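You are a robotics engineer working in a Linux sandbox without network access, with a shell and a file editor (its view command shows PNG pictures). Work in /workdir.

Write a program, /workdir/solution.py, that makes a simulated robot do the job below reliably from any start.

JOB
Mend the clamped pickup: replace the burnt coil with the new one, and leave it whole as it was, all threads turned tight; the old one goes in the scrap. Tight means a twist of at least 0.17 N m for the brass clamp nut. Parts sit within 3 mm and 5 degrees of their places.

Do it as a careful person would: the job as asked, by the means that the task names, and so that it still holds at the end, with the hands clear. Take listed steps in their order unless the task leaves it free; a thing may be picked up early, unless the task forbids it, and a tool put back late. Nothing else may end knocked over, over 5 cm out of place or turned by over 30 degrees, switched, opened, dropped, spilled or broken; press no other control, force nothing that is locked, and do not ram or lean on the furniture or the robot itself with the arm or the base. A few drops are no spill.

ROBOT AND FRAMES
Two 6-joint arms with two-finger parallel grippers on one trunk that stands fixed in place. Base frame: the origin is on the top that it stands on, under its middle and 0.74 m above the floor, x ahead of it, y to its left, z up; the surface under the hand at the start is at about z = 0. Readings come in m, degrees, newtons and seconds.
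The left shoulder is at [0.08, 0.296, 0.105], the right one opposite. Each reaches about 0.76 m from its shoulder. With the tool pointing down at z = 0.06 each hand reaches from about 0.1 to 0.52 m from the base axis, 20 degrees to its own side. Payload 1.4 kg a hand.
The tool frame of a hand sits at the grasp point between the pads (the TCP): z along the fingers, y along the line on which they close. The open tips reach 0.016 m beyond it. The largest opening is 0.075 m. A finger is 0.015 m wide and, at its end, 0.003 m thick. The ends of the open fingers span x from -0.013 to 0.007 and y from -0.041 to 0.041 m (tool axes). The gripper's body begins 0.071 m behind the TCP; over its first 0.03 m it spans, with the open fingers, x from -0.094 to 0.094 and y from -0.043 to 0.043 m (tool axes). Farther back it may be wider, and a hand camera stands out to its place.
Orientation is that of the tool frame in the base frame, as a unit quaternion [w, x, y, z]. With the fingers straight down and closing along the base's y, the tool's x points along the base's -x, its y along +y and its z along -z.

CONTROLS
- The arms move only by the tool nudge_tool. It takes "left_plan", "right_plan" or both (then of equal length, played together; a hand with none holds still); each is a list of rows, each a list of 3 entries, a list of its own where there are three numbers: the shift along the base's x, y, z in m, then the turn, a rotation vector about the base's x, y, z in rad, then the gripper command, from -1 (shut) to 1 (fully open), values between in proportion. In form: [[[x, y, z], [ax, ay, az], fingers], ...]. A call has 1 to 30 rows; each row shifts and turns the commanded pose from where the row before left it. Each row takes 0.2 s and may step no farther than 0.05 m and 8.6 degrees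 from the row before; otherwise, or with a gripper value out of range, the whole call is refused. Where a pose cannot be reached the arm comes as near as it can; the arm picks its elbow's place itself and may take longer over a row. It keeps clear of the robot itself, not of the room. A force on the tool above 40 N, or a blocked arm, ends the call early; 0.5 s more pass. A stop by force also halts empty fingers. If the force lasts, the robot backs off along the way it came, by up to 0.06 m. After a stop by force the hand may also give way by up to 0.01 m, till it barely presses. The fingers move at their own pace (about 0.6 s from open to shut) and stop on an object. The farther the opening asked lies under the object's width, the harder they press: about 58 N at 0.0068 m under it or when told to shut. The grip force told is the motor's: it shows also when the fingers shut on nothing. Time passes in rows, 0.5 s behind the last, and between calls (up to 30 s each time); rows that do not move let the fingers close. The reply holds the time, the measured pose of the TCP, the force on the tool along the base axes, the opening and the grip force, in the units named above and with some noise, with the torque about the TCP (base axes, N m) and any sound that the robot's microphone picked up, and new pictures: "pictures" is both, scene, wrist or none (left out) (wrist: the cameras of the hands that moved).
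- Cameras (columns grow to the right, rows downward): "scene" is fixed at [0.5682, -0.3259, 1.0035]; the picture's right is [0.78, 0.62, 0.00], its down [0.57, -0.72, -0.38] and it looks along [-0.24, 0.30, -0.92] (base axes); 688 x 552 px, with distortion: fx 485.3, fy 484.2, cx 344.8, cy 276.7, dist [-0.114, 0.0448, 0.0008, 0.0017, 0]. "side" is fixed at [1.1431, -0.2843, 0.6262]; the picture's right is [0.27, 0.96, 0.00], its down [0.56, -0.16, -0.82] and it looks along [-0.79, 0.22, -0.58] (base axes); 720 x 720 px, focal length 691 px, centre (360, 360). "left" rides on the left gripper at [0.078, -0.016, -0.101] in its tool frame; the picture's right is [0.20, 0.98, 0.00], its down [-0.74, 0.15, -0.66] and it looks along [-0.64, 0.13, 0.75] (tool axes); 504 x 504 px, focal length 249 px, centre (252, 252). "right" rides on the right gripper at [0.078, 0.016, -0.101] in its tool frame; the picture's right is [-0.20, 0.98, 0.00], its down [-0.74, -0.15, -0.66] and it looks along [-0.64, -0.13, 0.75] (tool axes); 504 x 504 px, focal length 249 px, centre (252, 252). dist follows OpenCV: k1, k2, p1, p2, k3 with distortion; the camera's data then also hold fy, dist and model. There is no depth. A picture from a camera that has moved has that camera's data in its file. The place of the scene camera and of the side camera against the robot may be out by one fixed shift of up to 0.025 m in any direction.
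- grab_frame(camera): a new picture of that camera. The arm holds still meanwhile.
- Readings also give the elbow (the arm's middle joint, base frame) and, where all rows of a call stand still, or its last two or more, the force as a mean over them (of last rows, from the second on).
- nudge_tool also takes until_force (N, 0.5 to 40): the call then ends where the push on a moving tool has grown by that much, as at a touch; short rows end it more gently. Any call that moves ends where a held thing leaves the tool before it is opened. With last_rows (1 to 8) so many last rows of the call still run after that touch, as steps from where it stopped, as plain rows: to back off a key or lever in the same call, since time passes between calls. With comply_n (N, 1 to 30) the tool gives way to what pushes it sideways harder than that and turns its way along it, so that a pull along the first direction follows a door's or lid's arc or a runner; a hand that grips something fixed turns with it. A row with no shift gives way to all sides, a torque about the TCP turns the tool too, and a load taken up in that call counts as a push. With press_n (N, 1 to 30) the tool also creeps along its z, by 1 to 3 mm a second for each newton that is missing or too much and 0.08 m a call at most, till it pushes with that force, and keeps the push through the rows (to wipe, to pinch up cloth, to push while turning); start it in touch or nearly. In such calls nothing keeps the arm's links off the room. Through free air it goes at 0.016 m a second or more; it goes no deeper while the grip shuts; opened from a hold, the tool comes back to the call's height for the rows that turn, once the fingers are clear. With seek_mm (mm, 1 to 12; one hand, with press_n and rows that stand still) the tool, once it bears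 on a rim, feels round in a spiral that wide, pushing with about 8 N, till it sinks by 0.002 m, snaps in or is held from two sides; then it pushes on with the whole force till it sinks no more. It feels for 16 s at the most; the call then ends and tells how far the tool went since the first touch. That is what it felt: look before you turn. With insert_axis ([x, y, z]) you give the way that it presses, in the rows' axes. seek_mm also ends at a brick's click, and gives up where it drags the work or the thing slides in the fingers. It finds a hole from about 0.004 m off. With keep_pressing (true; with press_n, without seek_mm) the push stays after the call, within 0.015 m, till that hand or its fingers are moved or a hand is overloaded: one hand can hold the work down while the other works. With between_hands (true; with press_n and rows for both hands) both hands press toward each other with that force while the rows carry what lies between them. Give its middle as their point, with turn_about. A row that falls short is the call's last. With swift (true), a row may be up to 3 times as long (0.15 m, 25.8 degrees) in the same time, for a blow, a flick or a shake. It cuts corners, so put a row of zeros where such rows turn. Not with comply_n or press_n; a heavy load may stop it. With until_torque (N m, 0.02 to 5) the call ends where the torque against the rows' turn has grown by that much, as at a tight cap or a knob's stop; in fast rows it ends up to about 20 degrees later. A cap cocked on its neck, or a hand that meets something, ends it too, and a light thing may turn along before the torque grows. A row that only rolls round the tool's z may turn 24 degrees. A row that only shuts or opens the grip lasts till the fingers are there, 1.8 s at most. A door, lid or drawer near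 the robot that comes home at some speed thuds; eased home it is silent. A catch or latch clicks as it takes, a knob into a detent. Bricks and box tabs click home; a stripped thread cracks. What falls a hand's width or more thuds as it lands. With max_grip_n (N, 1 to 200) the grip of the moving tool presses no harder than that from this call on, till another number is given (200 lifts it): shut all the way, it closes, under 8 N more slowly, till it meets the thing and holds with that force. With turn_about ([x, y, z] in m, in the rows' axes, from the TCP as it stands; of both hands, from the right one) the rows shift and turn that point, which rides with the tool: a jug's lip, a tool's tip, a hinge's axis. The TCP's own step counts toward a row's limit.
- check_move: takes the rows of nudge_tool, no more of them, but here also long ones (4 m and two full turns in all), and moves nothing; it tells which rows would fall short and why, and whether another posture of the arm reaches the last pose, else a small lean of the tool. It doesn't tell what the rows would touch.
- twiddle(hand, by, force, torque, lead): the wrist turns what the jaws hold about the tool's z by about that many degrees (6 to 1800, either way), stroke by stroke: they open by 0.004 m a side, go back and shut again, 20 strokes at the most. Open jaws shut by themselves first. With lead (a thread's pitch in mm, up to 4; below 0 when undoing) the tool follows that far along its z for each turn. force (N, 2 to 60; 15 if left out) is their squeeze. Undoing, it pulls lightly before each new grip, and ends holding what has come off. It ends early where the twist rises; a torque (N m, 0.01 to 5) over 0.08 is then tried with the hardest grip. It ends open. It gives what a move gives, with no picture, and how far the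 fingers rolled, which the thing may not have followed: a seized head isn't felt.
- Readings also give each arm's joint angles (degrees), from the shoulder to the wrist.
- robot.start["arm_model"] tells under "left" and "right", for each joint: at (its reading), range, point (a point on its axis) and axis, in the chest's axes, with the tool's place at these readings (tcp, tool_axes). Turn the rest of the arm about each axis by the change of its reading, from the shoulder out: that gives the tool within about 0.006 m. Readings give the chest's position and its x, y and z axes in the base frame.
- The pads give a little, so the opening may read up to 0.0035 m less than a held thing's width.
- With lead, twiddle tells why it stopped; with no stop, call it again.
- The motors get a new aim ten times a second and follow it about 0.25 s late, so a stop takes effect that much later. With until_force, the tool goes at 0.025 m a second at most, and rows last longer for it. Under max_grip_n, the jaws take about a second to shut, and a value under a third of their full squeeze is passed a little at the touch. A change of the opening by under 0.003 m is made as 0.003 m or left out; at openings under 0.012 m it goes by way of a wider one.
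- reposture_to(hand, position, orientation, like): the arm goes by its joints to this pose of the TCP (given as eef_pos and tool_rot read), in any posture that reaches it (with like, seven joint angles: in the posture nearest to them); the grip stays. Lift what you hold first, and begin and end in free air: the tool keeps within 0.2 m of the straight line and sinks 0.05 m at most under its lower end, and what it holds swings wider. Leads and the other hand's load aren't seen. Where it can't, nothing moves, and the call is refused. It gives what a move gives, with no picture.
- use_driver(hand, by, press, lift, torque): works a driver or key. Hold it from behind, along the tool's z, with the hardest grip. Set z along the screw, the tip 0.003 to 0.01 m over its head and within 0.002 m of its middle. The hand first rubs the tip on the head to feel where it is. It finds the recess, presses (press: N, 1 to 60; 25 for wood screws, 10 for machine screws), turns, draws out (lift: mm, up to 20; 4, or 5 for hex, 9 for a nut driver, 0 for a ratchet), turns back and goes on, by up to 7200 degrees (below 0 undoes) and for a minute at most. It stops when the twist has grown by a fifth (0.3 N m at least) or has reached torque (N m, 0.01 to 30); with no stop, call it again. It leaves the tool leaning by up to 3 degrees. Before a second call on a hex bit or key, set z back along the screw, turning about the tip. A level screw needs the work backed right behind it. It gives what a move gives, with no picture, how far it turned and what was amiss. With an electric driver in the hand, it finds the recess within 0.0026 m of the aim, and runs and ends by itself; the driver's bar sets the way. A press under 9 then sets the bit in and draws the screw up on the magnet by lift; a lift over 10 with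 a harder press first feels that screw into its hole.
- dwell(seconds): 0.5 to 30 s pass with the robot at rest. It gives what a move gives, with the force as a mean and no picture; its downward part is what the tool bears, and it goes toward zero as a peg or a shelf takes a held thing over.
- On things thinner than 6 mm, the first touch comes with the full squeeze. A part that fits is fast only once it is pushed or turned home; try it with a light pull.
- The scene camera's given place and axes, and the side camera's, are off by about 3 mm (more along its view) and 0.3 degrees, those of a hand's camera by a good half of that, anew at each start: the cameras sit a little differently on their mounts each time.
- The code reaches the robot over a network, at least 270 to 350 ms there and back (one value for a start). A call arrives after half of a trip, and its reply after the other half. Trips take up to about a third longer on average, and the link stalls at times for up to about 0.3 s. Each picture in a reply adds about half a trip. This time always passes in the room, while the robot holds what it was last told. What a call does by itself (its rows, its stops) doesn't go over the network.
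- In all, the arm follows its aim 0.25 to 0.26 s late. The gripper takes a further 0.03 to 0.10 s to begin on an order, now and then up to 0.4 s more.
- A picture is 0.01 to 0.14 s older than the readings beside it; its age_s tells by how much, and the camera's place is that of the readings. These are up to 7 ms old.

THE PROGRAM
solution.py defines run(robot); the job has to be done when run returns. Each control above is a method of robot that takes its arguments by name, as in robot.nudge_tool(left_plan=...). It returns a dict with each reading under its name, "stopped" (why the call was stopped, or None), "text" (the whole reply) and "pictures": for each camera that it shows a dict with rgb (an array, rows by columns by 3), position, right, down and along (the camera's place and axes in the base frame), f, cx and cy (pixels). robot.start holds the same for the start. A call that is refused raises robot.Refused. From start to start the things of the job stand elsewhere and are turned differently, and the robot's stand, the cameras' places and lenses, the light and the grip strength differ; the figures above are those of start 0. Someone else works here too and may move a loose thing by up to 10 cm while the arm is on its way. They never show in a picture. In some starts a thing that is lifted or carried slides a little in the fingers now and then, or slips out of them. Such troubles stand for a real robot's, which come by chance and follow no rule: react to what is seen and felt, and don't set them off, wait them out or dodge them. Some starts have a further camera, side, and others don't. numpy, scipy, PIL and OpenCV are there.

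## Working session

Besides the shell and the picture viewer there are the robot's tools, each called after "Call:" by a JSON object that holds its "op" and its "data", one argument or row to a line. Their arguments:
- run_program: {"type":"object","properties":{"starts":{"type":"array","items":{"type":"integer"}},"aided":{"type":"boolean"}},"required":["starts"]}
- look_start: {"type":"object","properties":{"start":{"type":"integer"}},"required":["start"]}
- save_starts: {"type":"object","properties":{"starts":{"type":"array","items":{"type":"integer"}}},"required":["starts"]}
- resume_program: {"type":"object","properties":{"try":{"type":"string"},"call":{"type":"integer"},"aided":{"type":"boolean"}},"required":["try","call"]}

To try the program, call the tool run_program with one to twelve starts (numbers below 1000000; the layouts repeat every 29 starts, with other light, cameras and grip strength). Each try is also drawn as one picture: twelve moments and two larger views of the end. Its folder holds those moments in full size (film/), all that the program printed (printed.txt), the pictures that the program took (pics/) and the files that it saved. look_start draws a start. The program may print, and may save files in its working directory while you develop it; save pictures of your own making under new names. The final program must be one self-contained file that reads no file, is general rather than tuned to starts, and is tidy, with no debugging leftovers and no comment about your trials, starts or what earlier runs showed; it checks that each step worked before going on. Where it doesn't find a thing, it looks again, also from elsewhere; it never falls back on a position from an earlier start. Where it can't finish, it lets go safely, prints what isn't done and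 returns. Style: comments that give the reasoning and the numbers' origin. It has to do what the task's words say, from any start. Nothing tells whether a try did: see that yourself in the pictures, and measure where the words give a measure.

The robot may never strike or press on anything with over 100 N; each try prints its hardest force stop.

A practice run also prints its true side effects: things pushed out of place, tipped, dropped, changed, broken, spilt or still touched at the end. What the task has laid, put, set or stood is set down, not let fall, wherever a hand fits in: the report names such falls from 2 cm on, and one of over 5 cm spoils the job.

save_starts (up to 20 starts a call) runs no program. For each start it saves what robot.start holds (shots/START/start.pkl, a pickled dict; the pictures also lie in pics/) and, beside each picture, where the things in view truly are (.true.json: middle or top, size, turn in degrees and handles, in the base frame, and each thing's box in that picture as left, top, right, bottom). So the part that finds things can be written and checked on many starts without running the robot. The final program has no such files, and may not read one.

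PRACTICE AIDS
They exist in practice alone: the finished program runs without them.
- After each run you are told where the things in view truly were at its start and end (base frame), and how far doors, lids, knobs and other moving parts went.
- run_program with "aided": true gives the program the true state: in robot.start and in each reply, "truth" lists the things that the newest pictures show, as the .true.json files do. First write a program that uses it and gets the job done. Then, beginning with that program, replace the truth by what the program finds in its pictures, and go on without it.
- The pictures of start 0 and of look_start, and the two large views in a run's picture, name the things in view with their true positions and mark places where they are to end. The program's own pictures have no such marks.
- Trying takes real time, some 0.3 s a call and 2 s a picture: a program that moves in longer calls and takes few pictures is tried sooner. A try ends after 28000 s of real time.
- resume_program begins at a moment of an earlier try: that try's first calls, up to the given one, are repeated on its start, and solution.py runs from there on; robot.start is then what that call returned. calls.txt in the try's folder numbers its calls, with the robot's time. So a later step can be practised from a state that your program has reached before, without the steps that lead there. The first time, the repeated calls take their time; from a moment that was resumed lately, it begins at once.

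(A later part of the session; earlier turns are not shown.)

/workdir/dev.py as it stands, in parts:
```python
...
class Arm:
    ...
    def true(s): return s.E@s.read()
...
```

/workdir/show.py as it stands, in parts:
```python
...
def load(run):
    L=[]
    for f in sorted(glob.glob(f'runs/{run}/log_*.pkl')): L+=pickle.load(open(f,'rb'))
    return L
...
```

View /workdir/v/a.png

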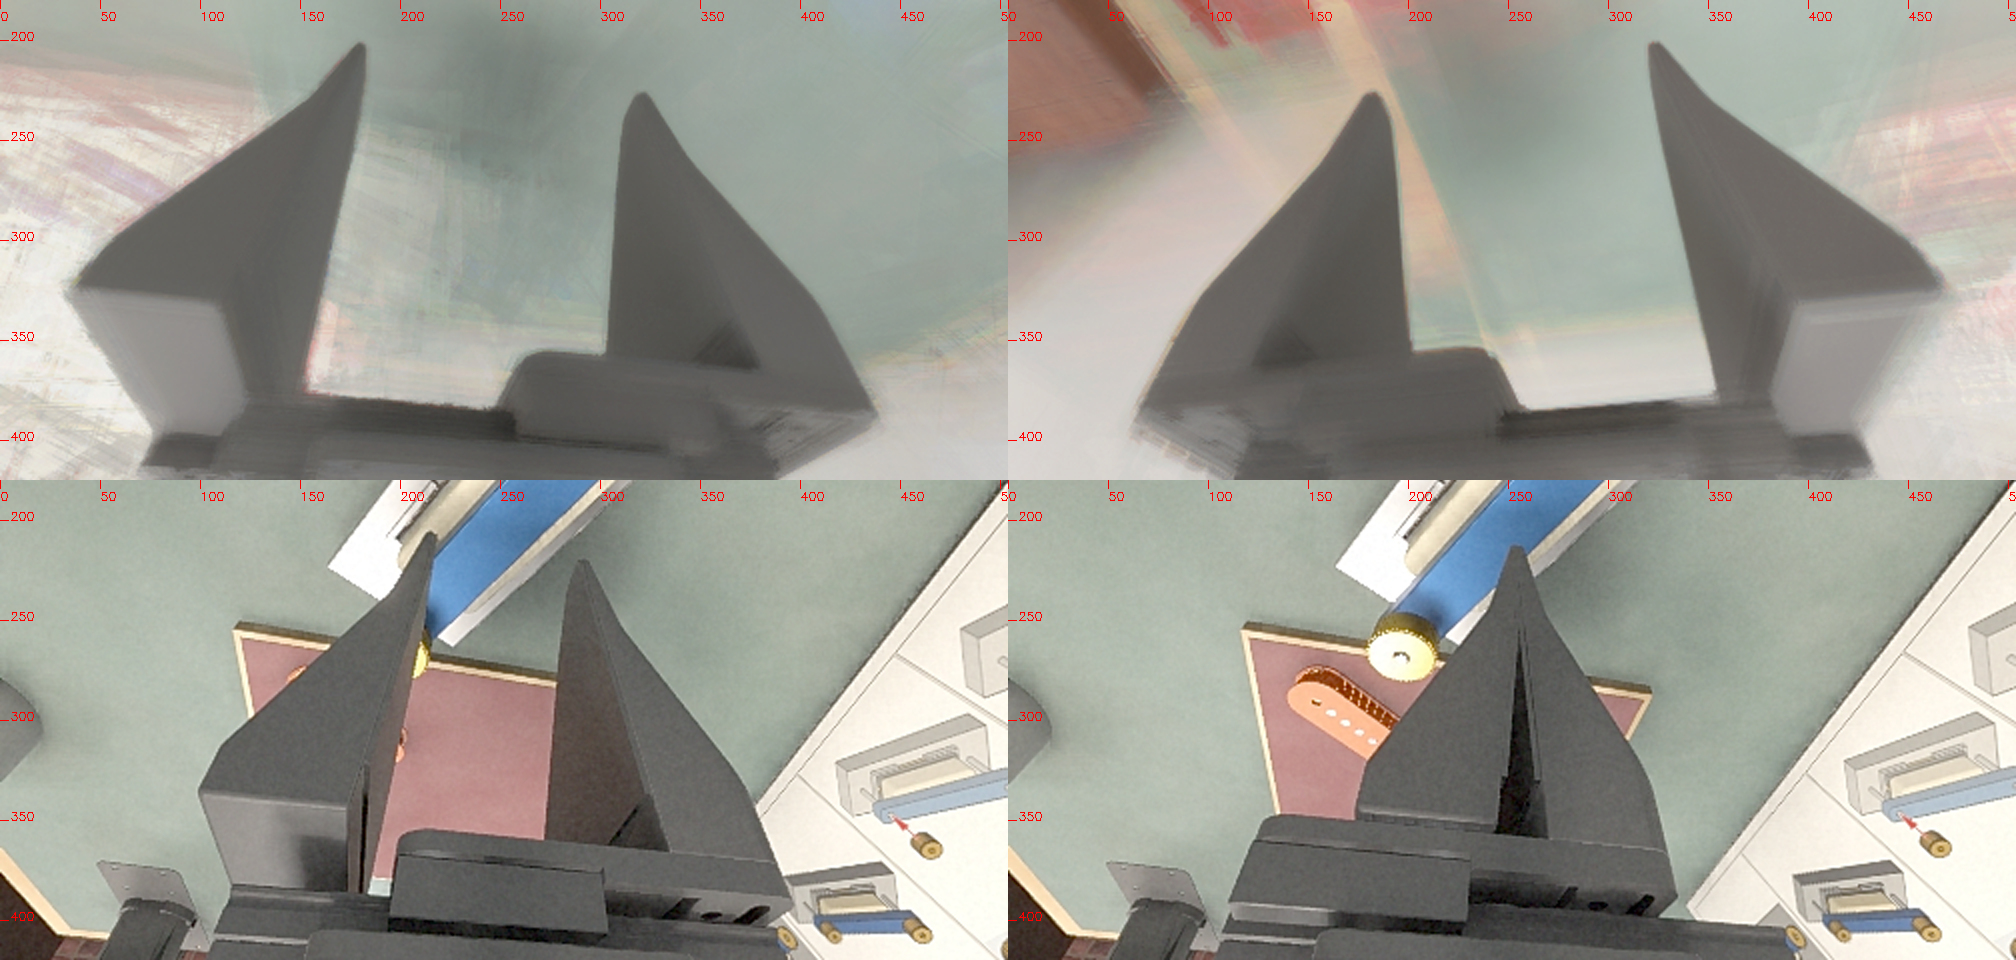

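```bash
cd /workdir && ls && cat src/b_geometry.py && cat geo.py
```

```text
__pycache__
ba.py
cal.pkl
dev.py
fing.py
geo.py
kin0.py
lay.py
mont.py
pics
runs
shots
show.py
solution.py
src
start0
t1.py
t2.py
t3.py
v
# ---------------------------------------------------------------- frames
# Poses are 4 x 4 matrices, lengths are in metres, and angles are in degrees unless
# they belong to a rotation vector.

inv, norm = np.linalg.inv, np.linalg.norm
UP = np.array([0.0, 0.0, 1.0])


def rotation(vector):
    return Rotation.from_rotvec(vector).as_matrix()


def rotation_vector(matrix):
    return Rotation.from_matrix(matrix[:3, :3]).as_rotvec()


def frame(place=(0, 0, 0), axes=None):
    pose = np.eye(4)
    pose[:3, 3] = place
    if axes is not None:
        pose[:3, :3] = axes
    return pose


def level(x=0.0, y=0.0, z=0.0, yaw=0.0):
    return frame((x, y, z), rotation(UP * np.radians(yaw)))


def lifted(pose, height):
    return level(z=height) @ pose


def moved(pose, points):
    return np.asarray(points) @ pose[:3, :3].T + pose[:3, 3]


def twist(six):
    return frame(six[:3], rotation(six[3:]))


def untwist(pose):
    return np.r_[pose[:3, 3], rotation_vector(pose)]


def yaw_of(pose):
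    return np.degrees(np.arctan2(pose[1, 0], pose[0, 0]))


def tilt_of(pose):
    return np.degrees(np.arccos(np.clip(pose[2, 2], -1, 1)))


def wrapped(angle, period=360):
    return (angle + period / 2) % period - period / 2


def between(start, end, share):
    turn = rotation(rotation_vector(end @ inv(start)) * share)
    return frame(start[:3, 3] + share * (end[:3, 3] - start[:3, 3]), turn @ start[:3, :3])


# ---------------------------------------------------------------- shapes

class Block:
    """An upright prism with a rounded rectangle for its outline; a flat mark if it has no height.

    `edges` names the edges that show well in pictures: (t)op rim, (b)ottom rim, (s)ides.
    """

    def __init__(self, length, width, corner, bottom, top, x=0.0, y=0.0, fillet=0.0, edges="tb"):
        self.bottom, self.top, self.fillet, self.edges = bottom, top, fillet, edges
        self.centre, self.size = np.array([x, y]), np.array([length, width])
        half = self.size / 2 - corner
        points, normals = [], []
        for quarter, signs in enumerate(((1, 1), (-1, 1), (-1, -1), (1, -1))):
            count = max(3, round(corner / 0.001)) if corner else 0
            for angle in (quarter + (np.arange(count) + 0.5) / max(count, 1)) * np.pi / 2:
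                normals.append(np.array([np.cos(angle), np.sin(angle)]))
                points.append(half * signs + corner * normals[-1])
            normal = np.array(((0, 1), (-1, 0), (0, -1), (1, 0))[quarter], float)
            side = 2 * half[quarter % 2]
            count = round(side / 0.002)
            for along in (np.arange(count) + 0.5) / max(count, 1) * side:
                normals.append(normal)
                points.append(half * signs + corner * normal + along * np.array([-normal[1], normal[0]]))
        self.points = np.c_[np.array(points) + self.centre, np.zeros(len(points))]
        self.normals = np.c_[np.array(normals), np.zeros(len(points))]
        angles = np.arange(16) * np.pi / 8
        around = np.c_[np.cos(angles), np.sin(angles)]
        self.planes = np.r_[np.c_[around, np.zeros(16)], [UP, -UP]]
        self.offsets = np.r_[abs(around) @ half + corner + around @ self.centre, top, -bottom]

    def outline(self, eye):
        """Points on the edges that face the eye, and the edges' directions there."""
        facing = np.sum((eye - self.points) * self.normals, axis=1) > 0
        tangents = np.cross(UP, self.normals)
        points, directions = [np.zeros((0, 3))], [np.zeros((0, 3))]
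        if "t" in self.edges:
            # A rounded rim shows where the ray grazes it, or half way round on the near side.
            core = self.points + self.top * UP - self.fillet * (self.normals + UP)
            out = np.where(facing[:, None], self.normals + UP, np.cross(tangents, eye - core))
            points.append(core + self.fillet * out / norm(out, axis=1, keepdims=True))
            directions.append(tangents)
        if "b" in self.edges:
            points.append(self.points[facing] + self.bottom * UP)
            directions.append(-tangents[facing])
        if "s" in self.edges:
            radius, away = self.size[0] / 2, eye[:2] - self.centre
            heights = np.arange(self.bottom + 0.002, self.top - 0.001, 0.002)
            for sign in (-1, 1) if norm(away) > 2 * radius else ():
                angle = np.arctan2(away[1], away[0]) + sign * np.arccos(radius / norm(away))
                flank = self.centre + radius * np.array([np.cos(angle), np.sin(angle)])
                points.append(np.c_[np.tile(flank, (len(heights), 1)), heights])
                directions.append(np.tile(-sign * UP, (len(heights), 1)))
        return np.vstack(points), np.vstack(directions)

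    def hides(self, eye, points, margin):
        """Which of the points lie behind this block, grown by `margin`."""
        if self.top == self.bottom:
            return np.zeros(len(points), bool)
        slope = (points - eye) @ self.planes.T
        reach = (self.offsets + margin - self.planes @ eye) / np.where(slope == 0, 1e-12, slope)
        return np.where(slope < 0, reach, 0).max(axis=1) < np.where(slope >= 0, reach, 1).min(axis=1)


def disc(diameter, bottom, top=None, x=0.0, edges="t", fillet=0.0):
    return Block(diameter, diameter, diameter / 2, bottom, bottom if top is None else top, x, 0.0, fillet, edges)


def outline_of(shape, pose, others=()):
    """Edge points of a shape that a camera sees; `pose` and the others' poses are in its frame."""
    eye = inv(pose)[:3, 3]
    pieces = [block.outline(eye) for block in shape]
    points, directions = (np.vstack(arrays) for arrays in zip(*pieces))
    owner = np.repeat(np.arange(len(shape)), [len(piece[0]) for piece in pieces])
    hidden = np.zeros(len(points), bool)
    for index, block in enumerate(shape):
        hidden |= block.hides(eye, points, -0.0005) & (owner != index)
    for other, place in others:
        for block in other:
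            hidden |= block.hides(inv(place)[:3, 3], moved(inv(place) @ pose, points), 0.0005)
    return points[~hidden], directions[~hidden], owner[~hidden]
import numpy as np, cv2
from scipy.spatial.transform import Rotation as Rot
np.set_printoptions(precision=2,suppress=True,linewidth=170)
def T(p=(0,0,0),R=None):
    M=np.eye(4);M[:3,3]=p
    if R is not None:M[:3,:3]=R
    return M
def rotv(w): return Rot.from_rotvec(w).as_matrix()
def logR(R): return Rot.from_matrix(R[:3,:3]).as_rotvec()
def Rz(d): return rotv([0,0,np.radians(d)])
inv=np.linalg.inv
def ap(M,P): return np.asarray(P)@M[:3,:3].T+M[:3,3]
def qR(q): return Rot.from_quat([q[1],q[2],q[3],q[0]]).as_matrix()
def down(yaw): return Rz(yaw)@np.diag([-1.,1,-1])
def vec(M): return np.r_[M[:3,3]*1000,np.degrees(logR(M))]
class View:
    def __init__(s,pic):
        s.rgb=pic['rgb'];s.img=s.rgb.astype(np.float32)
        R=np.array([pic['right'],pic['down'],pic['along']],float).T
        u,_,vt=np.linalg.svd(R)
        s.pose=T(pic['position'],u@vt)
        s.f=np.array([pic['f'],pic.get('fy',pic['f'])]);s.c=np.array([pic['cx'],pic['cy']])-.5
        s.dist=pic.get('dist')
    def px(s,P):
        x=P[...,:2]/np.maximum(P[...,2:],1e-3)
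        if s.dist is not None:
            k1,k2,p1,p2,k3=s.dist;r=(x**2).sum(-1,keepdims=True);a,b=x[...,:1],x[...,1:]
            x=x*(1+k1*r+k2*r*r+k3*r**3)+np.concatenate([2*p1*a*b+p2*(r+2*a*a),p1*(r+2*b*b)+2*p2*a*b],-1)
        return x*s.f+s.c
    def sample(s,uv,img=None):
        uv=uv.astype(np.float32)
        return cv2.remap(s.img if img is None else img,uv[...,0],uv[...,1],cv2.INTER_CUBIC,borderMode=cv2.BORDER_REPLICATE)
class Prism:
    def __init__(s,l,w,r,z0,z1,x=0,y=0,step=0.002,tag='',low=True):
        a,b=l/2-r,w/2-r;P=[];N=[]
        for k,(sx,sy) in enumerate([(1,1),(-1,1),(-1,-1),(1,-1)]):
            n=int(np.ceil(r*np.pi/2/step*1.5)) if r>0 else 0
            for t in (k+(np.arange(n)+.5)/max(n,1))*np.pi/2:
                d=np.array([np.cos(t),np.sin(t)]);P.append(np.array([sx*a,sy*b])+r*d);N.append(d)
            t=(k+1)*np.pi/2;d=np.round([np.cos(t),np.sin(t)]);e=np.array([-d[1],d[0]]);L=2*(a if k%2==0 else b)
            n=int(round(L/step))
            for u in (np.arange(n)+.5)/max(n,1): P.append(np.array([sx*a,sy*b])+r*d+e*u*L);N.append(d)
        s.P=np.array(P)+[x,y];s.N=np.array(N);s.z0,s.z1=z0,z1;s.tag=tag;s.low=low
        t=np.arange(24)*np.pi/12;D=np.c_[np.cos(t),np.sin(t)]
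        h=abs(D[:,0])*a+abs(D[:,1])*b+r+D@[x,y]
        s.A=np.r_[np.c_[D,0*t],[[0,0,1],[0,0,-1]]];s.b=np.r_[h,z1,-z0]
    def edges(s,eye):
        n=len(s.P);front=((eye[:2]-s.P)*s.N).sum(1)>0;Tn=np.c_[-s.N[:,1],s.N[:,0],np.zeros(n)]
        P=[np.c_[s.P,np.full(n,s.z1)]];D=[Tn];K=[np.where(front,1,0)]
        if s.low: P.append(np.c_[s.P,np.full(n,s.z0)][front]);D.append(-Tn[front]);K.append(np.full(front.sum(),2))
        return np.vstack(P),np.vstack(D),np.concatenate(K)
    def hides(s,eye,P,m=0.0004):
        num=s.b-m-s.A@eye;den=(P-eye)@s.A.T
        with np.errstate(divide='ignore',invalid='ignore'): t=num/den
        lo=np.where(den<0,t,0).max(1);hi=np.where(den>=0,t,1).min(1)
        return lo<hi
def visible(shape,eye):
    P=[];D=[];K=[];I=[]
    for i,pr in enumerate(shape):
        p,d,k=pr.edges(eye);ok=np.ones(len(p),bool)
        for o in shape:
            if o is not pr: ok&=~o.hides(eye,p)
        P.append(p[ok]);D.append(d[ok]);K.append(k[ok]);I.append(np.full(ok.sum(),i))
    return np.vstack(P),np.vstack(D),np.concatenate(K),np.concatenate(I)
def outline(v,M,P,D):
    uv=v.px(ap(M,P));t=v.px(ap(M,P+D*1e-4))-uv;t/=np.linalg.norm(t,axis=1,keepdims=True)+1e-12
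    return uv,np.c_[-t[:,1],t[:,0]],t
def profile(v,uv,n,t,L):
    s=np.arange(-L-1,L+1.01,.5)
    I=sum(v.sample(uv[:,None]+s[None,:,None]*n[:,None]+k*t[:,None]) for k in (-1,0,1))/3
    return s[1:-1],np.linalg.norm(I[:,2:]-I[:,:-2],axis=2)
def peaks(v,uv,n,t,L):
    s,g=profile(v,uv,n,t,L)
    pk=(g[:,1:-1]>=g[:,:-2])&(g[:,1:-1]>g[:,2:])
    sc=np.where(pk,np.minimum(g[:,1:-1],80)**.7*np.exp(-.5*(s[1:-1]/(L*.7))**2),0)
    j=sc.argmax(1)+1;i=np.arange(len(j));a,b,c=g[i,j-1],g[i,j],g[i,j+1]
    return s[j]+.25*(a-c)/np.minimum(a-2*b+c,-1e-6),b*(sc.max(1)>0)
def step(M,x): return M@T(x[:3],rotv(x[3:]))
def fit(v,shape,M,sig=(.01,.01,.01,.1,.1,.1),Ls=(8,6,4,3,2,1.5,1.5),use=None,mask=None):
    M0=M.copy();sig=np.array(sig)
    for L in Ls:
        P,D,K,I=visible(shape,inv(M)[:3,3])
        uv,n,t=outline(v,M,P,D)
        ok=(uv>3).all(1)&(uv<np.array(v.img.shape[1::-1])-4).all(1)
        if use is not None: ok&=use(P,K,I)
        if mask is not None: ok&=v.sample(uv[:,None],mask)[:,0]<.5
        P,uv,n,t,K,I=P[ok],uv[ok],n[ok],t[ok],K[ok],I[ok]
        d,g=peaks(v,uv,n,t,L)
        J=np.stack([((v.px(ap(step(M,e*1e-5),P))-uv)*n).sum(1)/1e-5 for e in np.eye(6)],1)
        E=inv(M0)@M;x0=np.r_[E[:3,3],logR(E)];x=np.zeros(6)
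        for it in range(6):
            r=d-J@x;w=np.clip((g-8)/30,0,1)/(1+(r/(L*.3))**2)**2
            H=J.T@(J*w[:,None])+np.diag(1/sig**2)
            x=np.linalg.solve(H,J.T@(w*d)-x0/sig**2)
        M=step(M,x)
    r=d-J@x
    return M,dict(score=((abs(r)<1)&(g>12)).mean(),P=P,K=K,I=I,r=r,g=g,uv=uv,n=n,H=H)
def coarse(v,shape,M,R=40,yaws=np.arange(-9,10,3),scales=(.94,1,1.06),top=3):
    if not hasattr(v,'maps'):
        b=cv2.GaussianBlur(v.img,(0,0),1);gx=cv2.Sobel(b,-1,1,0)/8;gy=cv2.Sobel(b,-1,0,1)/8
        G=np.array([np.linalg.norm(gx*np.cos(a)+gy*np.sin(a),axis=2) for a in np.arange(12)*np.pi/12])
        G=np.clip(G/15,0,1)*(G/(G.max(0)+1e-6))**8
        v.maps=np.array([cv2.GaussianBlur(cv2.dilate(g,np.ones((3,3))),(0,0),1.5) for g in G],np.float32)
    pad=R+2;maps=np.pad(v.maps,((0,0),(pad,pad),(pad,pad)));out=[]
    for y in yaws:
        for s in scales:
            M1=M@T(R=Rz(y));M1[:3,3]*=s
            P,D,K,I=visible(shape,inv(M1)[:3,3]);uv,n,t=outline(v,M1,P,D)
            o=np.round(np.arctan2(n[:,1],n[:,0])*12/np.pi).astype(int)%12;uv=np.round(uv).astype(int)
            ok=(uv>=0).all(1)&(uv<np.array(v.img.shape[1::-1])).all(1)
            S=sum(maps[k,b+2:b+2*R+3:2,a+2:a+2*R+3:2] for (a,b),k in zip(uv[ok],o[ok]))/len(P)
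            j,i=np.unravel_index(S.argmax(),S.shape);sh=np.array([2*i-R,2*j-R])
            M1[:2,3]+=sh/v.f*M1[2,3];out.append((S.max(),M1))
    out.sort(key=lambda a:-a[0]);return out[:top]
def draw(v,items,z=3,crop=True):
    im=cv2.resize(v.rgb[...,::-1],None,fx=z,fy=z,interpolation=cv2.INTER_CUBIC);A=[]
    for shape,M in items:
        P,D,K,I=visible(shape,inv(M)[:3,3]);uv=(v.px(ap(M,P))+.5)*z-.5;A.append(uv)
        for a,k in zip(uv,K): cv2.circle(im,tuple(np.round(a*16).astype(int)),16,[(0,0,255),(255,0,255),(0,255,0)][k],-1,cv2.LINE_AA,4)
    if crop:
        A=np.vstack(A);a=np.maximum(A.min(0)-30,0).astype(int);b=(A.max(0)+30).astype(int);im=im[a[1]:b[1],a[0]:b[0]]
    return im
BASE=[Prism(.16,.07,0,0,.018,tag='base',low=False)]
def at(shape,**k): return shape
COVER=[Prism(.088,.038,.005,.025,.043,tag='cover')]
BAR=[Prism(.148,.022,.005,.043,.053,tag='bar')]
NUTS=[Prism(.025,.025,.0125,.053,.065,x=s*.062,tag='nut') for s in(-1,1)]
FULL=BASE+COVER+BAR+NUTS
```

```bash
cd /workdir && cat dev.py && cat kin0.py && cat show.py && cat mont.py && cat solution.py
```

```text
from geo import *
import pickle
class Arm:
    def __init__(s,robot,h):
        s.r,s.h=robot,h;s.last=robot.start;s.cmd=s.read();s.E=np.eye(4);s.g=1;s.log=[];s.n=0
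        if s.last[h+'_gripper_width']<0.07: s.g=-1 if s.last[h+'_finger_force']>3 else s.last[h+'_gripper_width']/.0375-1
    def read(s): return T(s.last[s.h+'_eef_pos'],qR(s.last[s.h+'_tool_rot']))
    def true(s): return s.E@s.read()
    def say(s,tag):
        l,h=s.last,s.h;t=s.true()
        extra=[x for x in l['text'].split('\n') if not x.startswith(('left_','right_','time_s','chest','left joints','right joints'))]
        print(f"[{s.n}] {tag} t={l['time_s']} p={t[:3,3]*1000} yaw={np.degrees(np.arctan2(-t[1,0],-t[0,0])):.1f} lag={(s.read()[:3,3]-s.cmd[:3,3])*1000} F={l[h+'_contact_force']} M={l[h+'_wrist_torque']} w={l[h+'_gripper_width']} gf={l[h+'_finger_force']}",*extra)
    def call(s,name,**k):
        s.n+=1;r=getattr(s.r,name)(**k)
        if s.h+'_eef_pos' in r: s.last=r
        return r
    def go(s,M,g=None,step=.03,tail=0,tag='go',**k):
        if g is not None:s.g=g
        G=inv(s.E)@M;d=G[:3,3]-s.cmd[:3,3];w=logR(G@inv(s.cmd))
        n=int(max(1,np.ceil(np.linalg.norm(d)/step),np.ceil(np.linalg.norm(w)/.14)))
        s.call('nudge_tool',**{s.h+'_plan':[[list(d/n),list(w/n),s.g]]*n+[[[0,0,0],[0,0,0],s.g]]*tail},**k)
        s.cmd=G;s.say(tag)
        if s.last['stopped']: s.cmd=s.read()
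    def settle(s,M,g=None,n=2):
        s.go(M,g)
        for i in range(n):
            e=M[:3,3]-s.true()[:3,3]
            if np.linalg.norm(e)<.0005:break
            s.go(T(e*.8)@s.E@s.cmd,tag='fix')
    def here(s): return s.E@s.cmd
    def grip(s,g,**k): s.go(s.here(),g,tag='grip',tail=3,**k)
    def pic(s,tag='',cam=None):
        r=s.call('grab_frame',camera=cam or s.h);s.log.append((tag,r,s.last));pickle.dump(s.log,open(f'log_{s.h}.pkl','wb'));s.truth=r.get('truth',[])
        return View(r['pictures'][cam or s.h])
    def locate(s,shape,J,tag='',wide=True):
        v=s.pic(tag);M=inv(s.E@v.pose)@J
        res=[fit(v,shape,m) for _,m in coarse(v,shape,M)] if wide else [fit(v,shape,M,Ls=(4,3,2,1.5,1.5))]
        M,i=max(res,key=lambda a:a[1]['score']);old=s.true()
        s.E=J@inv(M)@inv(v.pose)
        print('  locate',tag,round(i['score'],2),'change',(s.true()[:3,3]-old[:3,3])*1000,np.degrees(logR(s.true()@inv(old))))
    def tw(s,**k):
        s.call('twiddle',hand=s.h,**k);s.cmd=s.read();s.say('twiddle '+str(k));s.g=s.last[s.h+'_gripper_width']/.0375-1
    def tell(s,*names):
        for t in s.truth:
            if any(n in t['name'] for n in names): print('   truth',t['name'],t.get('centre'),t['yaw'],t.get('tilt'))
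import numpy as np,pickle
from scipy.spatial.transform import Rotation as Rot
def fk(m,q,chest=np.array([0,0,0.1051])):
    R=np.eye(3);t=np.zeros(3);pts=[];axs=[]
    for i in [0,1,3,4,5,6]:
        a=np.array(m['axis'][i]);a=a/np.linalg.norm(a);p=np.array(m['point'][i])
        pts.append(R@p+t+chest);axs.append(R@a)
        Ri=Rot.from_rotvec(a*np.radians(q[i]-m['at'][i])).as_matrix()
        t=t+R@(p-Ri@p);R=R@Ri
    return R@np.array(m['tcp'])+t+chest,R@np.array(m['tool_axes']).T,np.array(pts),np.array(axs)
if __name__=='__main__':
    np.set_printoptions(precision=4,suppress=True)
    for s in [0,2,5]:
        st=pickle.load(open(f'shots/{s}/start.pkl','rb'))
        for h in ['left','right']:
            m=st['arm_model'][h]
            p,R,pts,axs=fk(m,[0,0,0,90,90,90,0])
            print(s,h,p,'\n',R,'\n',np.c_[pts,axs])
import pickle,sys,cv2,glob
from mont import mont
def load(run):
    L=[]
    for f in sorted(glob.glob(f'runs/{run}/log_*.pkl')): L+=pickle.load(open(f,'rb'))
    return L
def img(l): return list(l[1]['pictures'].values())[0]['rgb'][...,::-1]
if __name__=='__main__':
    L=load(sys.argv[1])
    if len(sys.argv)==2: print([(i,l[0]) for i,l in enumerate(L)]);sys.exit()
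    x0,y0,x1,y1,z,c=map(float,sys.argv[2].split(','));I=list(map(int,sys.argv[3:]))
    mont([cv2.resize(img(L[i])[int(y0):int(y1),int(x0):int(x1)],None,fx=z,fy=z,interpolation=cv2.INTER_CUBIC) for i in I],'v/a.png',int(c),None,[f'{i} {L[i][0]}' for i in I])
import sys,cv2,numpy as np
def mont(files,out,cols=3,w=None,labels=None):
    ims=[]
    for i,f in enumerate(files):
        im=cv2.imread(f) if isinstance(f,str) else f.copy()
        if w: im=cv2.resize(im,(w,int(im.shape[0]*w/im.shape[1])),interpolation=cv2.INTER_AREA if w<im.shape[1] else cv2.INTER_CUBIC)
        if labels: cv2.putText(im,str(labels[i]),(5,18),0,0.6,(0,255,255),2)
        ims.append(im)
    H=max(i.shape[0] for i in ims);W=max(i.shape[1] for i in ims)
    rows=(len(ims)+cols-1)//cols
    M=np.zeros((rows*H,cols*W,3),np.uint8)
    for k,i in enumerate(ims): M[k//cols*H:k//cols*H+i.shape[0],k%cols*W:k%cols*W+i.shape[1]]=i
    cv2.imwrite(out,M)
if __name__=='__main__':
    mont(sys.argv[4:],sys.argv[1],int(sys.argv[2]),int(sys.argv[3]),[f.split('/')[-1] for f in sys.argv[4:]])
import sys;sys.path.insert(0,'/workdir')
from dev import *
import io,contextlib
def run(robot):
    a=Arm(robot,'left');J=T([.302,.216,0],Rz(-119))
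    N=ap(J,[-.062,0,0]);y=40
    with contextlib.redirect_stdout(io.StringIO()):
        a.go(T(N+[0,0,.1],down(y)));a.locate(FULL,J)
        a.settle(T(N+[0,0,.0715],down(y)),g=0);a.locate(FULL,J)
        a.settle(T(N+[0,0,.0715],down(y)));a.grip(-1,max_grip_n=200)
    def turn(d):
        nonlocal y;y+=d
        with contextlib.redirect_stdout(io.StringIO()):
            a.go(T(N+[0,0,.0715],down(y)),tail=4);a.pic()
        l=a.last;t=a.true()
        nut=min([t for t in a.truth if 'nut' in t['name']],key=lambda t:np.linalg.norm(t['centre'][:2]-N[:2]))
        jig=[t for t in a.truth if 'jig' in t['name']][0]
        print(y,round(np.degrees(np.arctan2(-t[1,0],-t[0,0])),1),nut['yaw'],jig['yaw'],'Mz',l['left_wrist_torque'][2],'F',l['left_mean force'][:2],l['left_gripper_width'],l['stopped'] or '',[x for x in l['text'].split('\n') if not x.startswith(('left','right','time_s','chest'))] or '')
    for i in range(12): turn(4)
    for i in range(40): turn(-4)
```

View /workdir/start0/pics/000_scene.png

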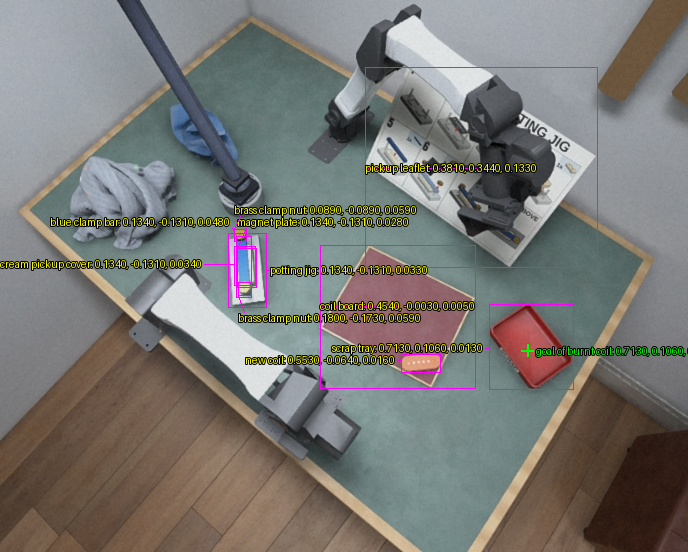

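```bash
cd /workdir && cat ba.py | head -70; cat lay.py; python3 -c "
import json;d=json.load(open('shots/2/pics/000_scene.true.json'));print(json.dumps(d)[:2500])"; python3 -c "
import pickle;d=pickle.load(open('shots/2/start.pkl','rb'));print(d.keys());print(d['arm_model']['left'])"
```

```text
import numpy as np,cv2,pickle,sys
from scipy.spatial.transform import Rotation
exec(open('src/b_geometry.py').read())
import geo
from show import load
from mont import mont
P0=dict(bf=.5,bl=160,bw=70,bz=18,sx=62,sd=5,sz=66,nd=24.5,nz=65,nb=53,nf=.5,nh=6,barl=148,barw=22,barc=5,barz=53,barb=43,barf=.5,barh=8,
 cl=88,cw=38,cc=6,cz=43,cb=25,cf=1,cdot=4.5,cp=10,ol=79,ow=30,oz=38,ob=25,oh=4.8,odot=4.5,op=10,px=25,pd=3,pz=37,ml=88,mw=16,my=12,mz=25)
def shapes(P):
    p={k:v/1000 for k,v in P.items()};globals().update(p)
    B=[Block(bl,bw,0,0,bz,edges='t',fillet=bf)]+[disc(sd,bz,sz,s*sx,'ts') for s in(-1,1)]
    mag=[Block(ml,mw,0,bz,mz,y=s*my,edges='t') for s in(-1,1)]
    pins=[disc(pd,mz,pz,s*px,'ts') for s in(-1,1)]
    nuts=sum([[disc(nd,nb,nz,s*sx,'tb',nf),disc(nh,nz,x=s*sx)] for s in(-1,1)],[])
    bar=[Block(barl,barw,barc,barb,barz,fillet=barf)];holes=[disc(barh,barz,x=s*sx) for s in(-1,1)]
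    cov=[Block(cl,cw,cc,cb,cz,fillet=cf)]+[disc(cdot,cz,x=(i-2.5)*cp) for i in range(6)]
    coil=[Block(ol,ow,ow/2,ob,oz)]+[disc(odot,oz,x=(i-2.5)*op) for i in range(1,5)]
    return dict(full=B+cov+bar+nuts,nonuts=B+cov+bar+holes,nobar=B+cov,nocover=B+mag+coil,nocoil=B+mag+pins)
data=[]
D=pickle.load(open('cal.pkl','rb'))
for s,(J,h,m,O) in D.items():
    L=load(f'007_start{s}')
    for k,(l,o) in enumerate(zip(L,O)):
        if o['score']>.75 and (o['tag']!='hyst'): data.append(['full',geo.View(l[1]['pictures'][h]),o['M']])
data=data[::2]
J=level(.302,.216,0,-119);S=shapes(P0)
al={'bar over':'nonuts','bar at':'nonuts','cover over':'nobar','cover at':'nobar','burnt over':'nocover','burnt at':'nocover'}
for l in load('009_start2'):
    t=al.get(l[0],l[0])
    if t in S:
        v=geo.View(l[1]['pictures']['left']);G={'nonuts':geo.BASE+geo.COVER+geo.BAR,'nobar':geo.BASE+geo.COVER}.get(t,geo.BASE);M,i=max([geo.fit(v,G,m) for _,m in geo.coarse(v,G,inv(v.pose)@J,R=24)],key=lambda a:a[1]['score']);data.append([t,v,M])
P=dict(P0);keys=list(P)
sig=np.array([.01 if k in('sx','px','sz','barl') else .05 if k in('bz',) else .15 if k in('barw','cl','cw','ol','ow') else .3 if k in('barz','cz','oz','nz','barb','cb') else 1 for k in keys])
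for it,L in enumerate([4,3,3,2,2,1.5,1.5,1.5]):
    S=shapes(P);Sd=[shapes({**P,k:P[k]+1e-4}) for k in keys]
    HH=np.diag(1/sig**2);bb=-np.array([P[k]-P0[k] for k in keys])/sig**2;R=[]
    for d in data:
        t,v,M=d;eye=inv(M)[:3,3]
        for rep in range(2):
            X,Dn,I=outline_of(S[t],M);uv,n,tg=geo.outline(v,M,X,Dn);o,g=geo.peaks(v,uv,n,tg,L)
            Jp=np.stack([((v.px(moved(M@twist(e*1e-5),X))-uv)*n).sum(1)/1e-5 for e in np.eye(6)],1);x=np.zeros(6)
            for k in range(5):
                r=o-Jp@x;w=np.clip((g-8)/30,0,1)/(1+(r/(L*.35))**2)**2*(uv>3).all(1);x=np.linalg.solve(Jp.T@(Jp*w[:,None]),Jp.T@(w*o))
            M0=M;M=M@twist(x)
        d[2]=M;r=o-Jp@x;eye=inv(M0)[:3,3]
        A=np.vstack([b.outline(eye)[0] for b in S[t]]);idx=np.array([np.argmin(norm(A-p,axis=1)) for p in X]);Jg=np.zeros((len(X),len(keys)))
        for j,s2 in enumerate(Sd):
            A2=np.vstack([b.outline(eye)[0] for b in s2[t]])
            if A2.shape==A.shape: Jg[:,j]=((v.px(moved(M0,A2[idx]))-uv)*n).sum(1)/1e-4
        Jg[abs(Jg)>20]=0;w=w*.2
        Hp=Jp.T@(Jp*w[:,None]);C=Jp.T@(Jg*w[:,None]);HH+=Jg.T@(Jg*w[:,None])-C.T@inv(Hp)@C;bb+=Jg.T@(w*r);R.append(np.median(abs(r)))
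    dx=np.linalg.solve(HH,bb)
    for k,a in zip(keys,dx):P[k]+=a
    print(it,np.mean(R))
print({k:round(float(v),2) for k,v in P.items()})
ims=[]
for t in ['nonuts','nobar','nocover','nocoil']:
    _,v,M=[d for d in data if d[0]==t][3];X,Dn,I=outline_of(shapes(P)[t],M);z=4
    im=cv2.resize(v.rgb[...,::-1],None,fx=z,fy=z,interpolation=cv2.INTER_CUBIC);uv=(v.px(moved(M,X))+.5)*z-.5
    for a in uv: cv2.circle(im,tuple(np.round(a*16).astype(int)),14,(0,0,255),-1,cv2.LINE_AA,4)
    ims.append(im[80:1200,780:1280])
mont(ims,'v/a.png',4)
import json,pickle,glob
for s in range(40):
    T={}
    for c in ['scene','side','left','right']:
        try: d=json.load(open(f'shots/{s}/pics/000_{c}.true.json'))
        except: continue
        for t in d['things']:
            T.setdefault(t['name'],t)
    st=pickle.load(open(f'shots/{s}/start.pkl','rb'))
    def f(n):
        t=T.get(n)
        if t is None: return n+' NONE'
        return f"{t['centre'][0]:.3f},{t['centre'][1]:.3f},{t['yaw']:.0f}"
    print(s,'jig',f('potting jig'),'| new',f('new coil'),'| board',f('coil board'),'| tray',f('scrap tray'),'| leaf',f('pickup leaflet'),list(st['pictures'].keys())[3:], [n for n in T if n not in ['potting jig','new coil','coil board','scrap tray','pickup leaflet','magnet plate','cream pickup cover','blue clamp bar','brass clamp nut','scrap']])
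    print('     sizes',[T[n]['size'] for n in ['potting jig','magnet plate','new coil','cream pickup cover','blue clamp bar','brass clamp nut','coil board','scrap tray'] if n in T], st['left_eef_pos'],st['right_eef_pos'])
{"time_s": 0.0, "things": [{"name": "potting jig", "centre": [0.302, 0.216, 0.033], "size": [0.16, 0.07, 0.066], "yaw": -119.0, "tilt": 0, "foot_top_z": [0.0, 0.066], "box": [170, 207, 266, 302]}, {"name": "magnet plate", "centre": [0.302, 0.216, 0.028], "size": [0.09, 0.04, 0.02], "yaw": -119.0, "tilt": 0, "foot_top_z": [0.018, 0.037], "box": [189, 239, 243, 278]}, {"name": "new coil", "centre": [0.243, 0.061, 0.016], "size": [0.079, 0.03, 0.013], "yaw": 139.0, "tilt": 0, "foot_top_z": [0.009, 0.022], "box": [272, 293, 319, 331]}, {"name": "cream pickup cover", "centre": [0.302, 0.216, 0.034], "size": [0.088, 0.038, 0.018], "yaw": -119.0, "tilt": 0, "foot_top_z": [0.025, 0.043], "box": [188, 222, 240, 275]}, {"name": "blue clamp bar", "centre": [0.302, 0.216, 0.048], "size": [0.148, 0.022, 0.01], "yaw": -119.0, "tilt": 0, "foot_top_z": [0.043, 0.053], "box": [183, 216, 248, 281]}, {"name": "brass clamp nut", "centre": [0.332, 0.27, 0.059], "size": [0.025, 0.025, 0.012], "yaw": -119.0, "tilt": 0, "foot_top_z": [0.053, 0.065], "box": [177, 208, 195, 225]}, {"name": "brass clamp nut", "centre": [0.272, 0.162, 0.059], "size": [0.025, 0.025, 0.012], "yaw": -119.0, "tilt": 0, "foot_top_z": [0.053, 0.065], "box": [228, 260, 246, 278]}, {"name": "scrap", "top": [0.369, -0.284, 0.004], "size": [0.144, 0.104], "yaw": -115.0}, {"name": "scrap tray", "centre": [0.369, -0.284, 0.013], "size": [0.15, 0.11, 0.025], "yaw": -115.0, "tilt": 0, "foot_top_z": [0.0, 0.025], "box": [471, 244, 584, 351]}, {"name": "pickup leaflet", "centre": [0.609, 0.078, 0.133], "size": [0.42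, 0.193, 0.265], "yaw": -85.0, "tilt": 0, "foot_top_z": [0.0, 0.265], "box": [214, -8, 508, 188]}, {"name": "coil board", "centre": [0.294, -0.022, 0.005], "size": [0.26, 0.22, 0.009], "yaw": -89.0, "tilt": 0, "foot_top_z": [0.0, 0.009], "box": [256, 217, 450, 386]}, {"name": "blue cloth", "centre": [0.366, 0.643, 0.019], "corners": [[0.384, 0.549, 0.004], [0.406, 0.781, 0.001], [0.379, 0.79, 0.006], [0.329, 0.568, 0.023]], "top_z": 0.063, "own_corners": [[0.316, 0.63, 0.001], [0.378, 0.555, 0.001], [0.385, 0.576, 0.063], [0.406, 0.781, 0.001]], "lies_open": 0.24, "box": [-9, 117, 48, 182]}]}
dict_keys(['stopped', 'text', 'time_s', 'left_eef_pos', 'left_tool_rot', 'left_contact_force', 'left_wrist_torque', 'left_gripper_width', 'left_finger_force', 'left_joint angles', 'left_elbow', 'right_eef_pos', 'right_tool_rot', 'right_contact_force', 'right_wrist_torque', 'right_gripper_width', 'right_finger_force', 'right_joint angles', 'right_elbow', 'chest position', 'chest axes', 'pictures', 'arm_model'])
{'at': [0.27, 24.54, 0.0, 76.1, 78.97, 89.66, 0.52], 'range': [[-148.0, 173.0], [-88.0, 118.0], [0.0, 0.0], [2.0, 175.0], [-88.0, 88.0], [2.0, 178.0], [-118.0, 118.0]], 'point': [[0.06, 0.3, -0.0409], [0.08, 0.2999, 0.0], [0.08, 0.2999, 0.0], [0.1897, 0.2994, 0.2402], [0.4415, 0.2982, 0.2539], [0.4815, 0.298, 0.1802], [0.4423, 0.298, 0.1446]], 'axis': [[0.0, 0.0, -1.0], [0.0047, 1.0, 0.0], [0.0, 0.0, 0.0], [0.0047, 1.0, 0.0], [0.0047, 1.0, 0.0], [1.0, -0.0047, 0.0067], [-0.0067, 0.006, 1.0]], 'slides': [False, False, False, False, False, False, False], 'tcp': [0.3991, 0.297, 0.0133], 'tool_axes': [[-1.0, -0.0044, -0.0067], [-0.0044, 1.0, -0.006], [0.0067, -0.006, -1.0]]}
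```

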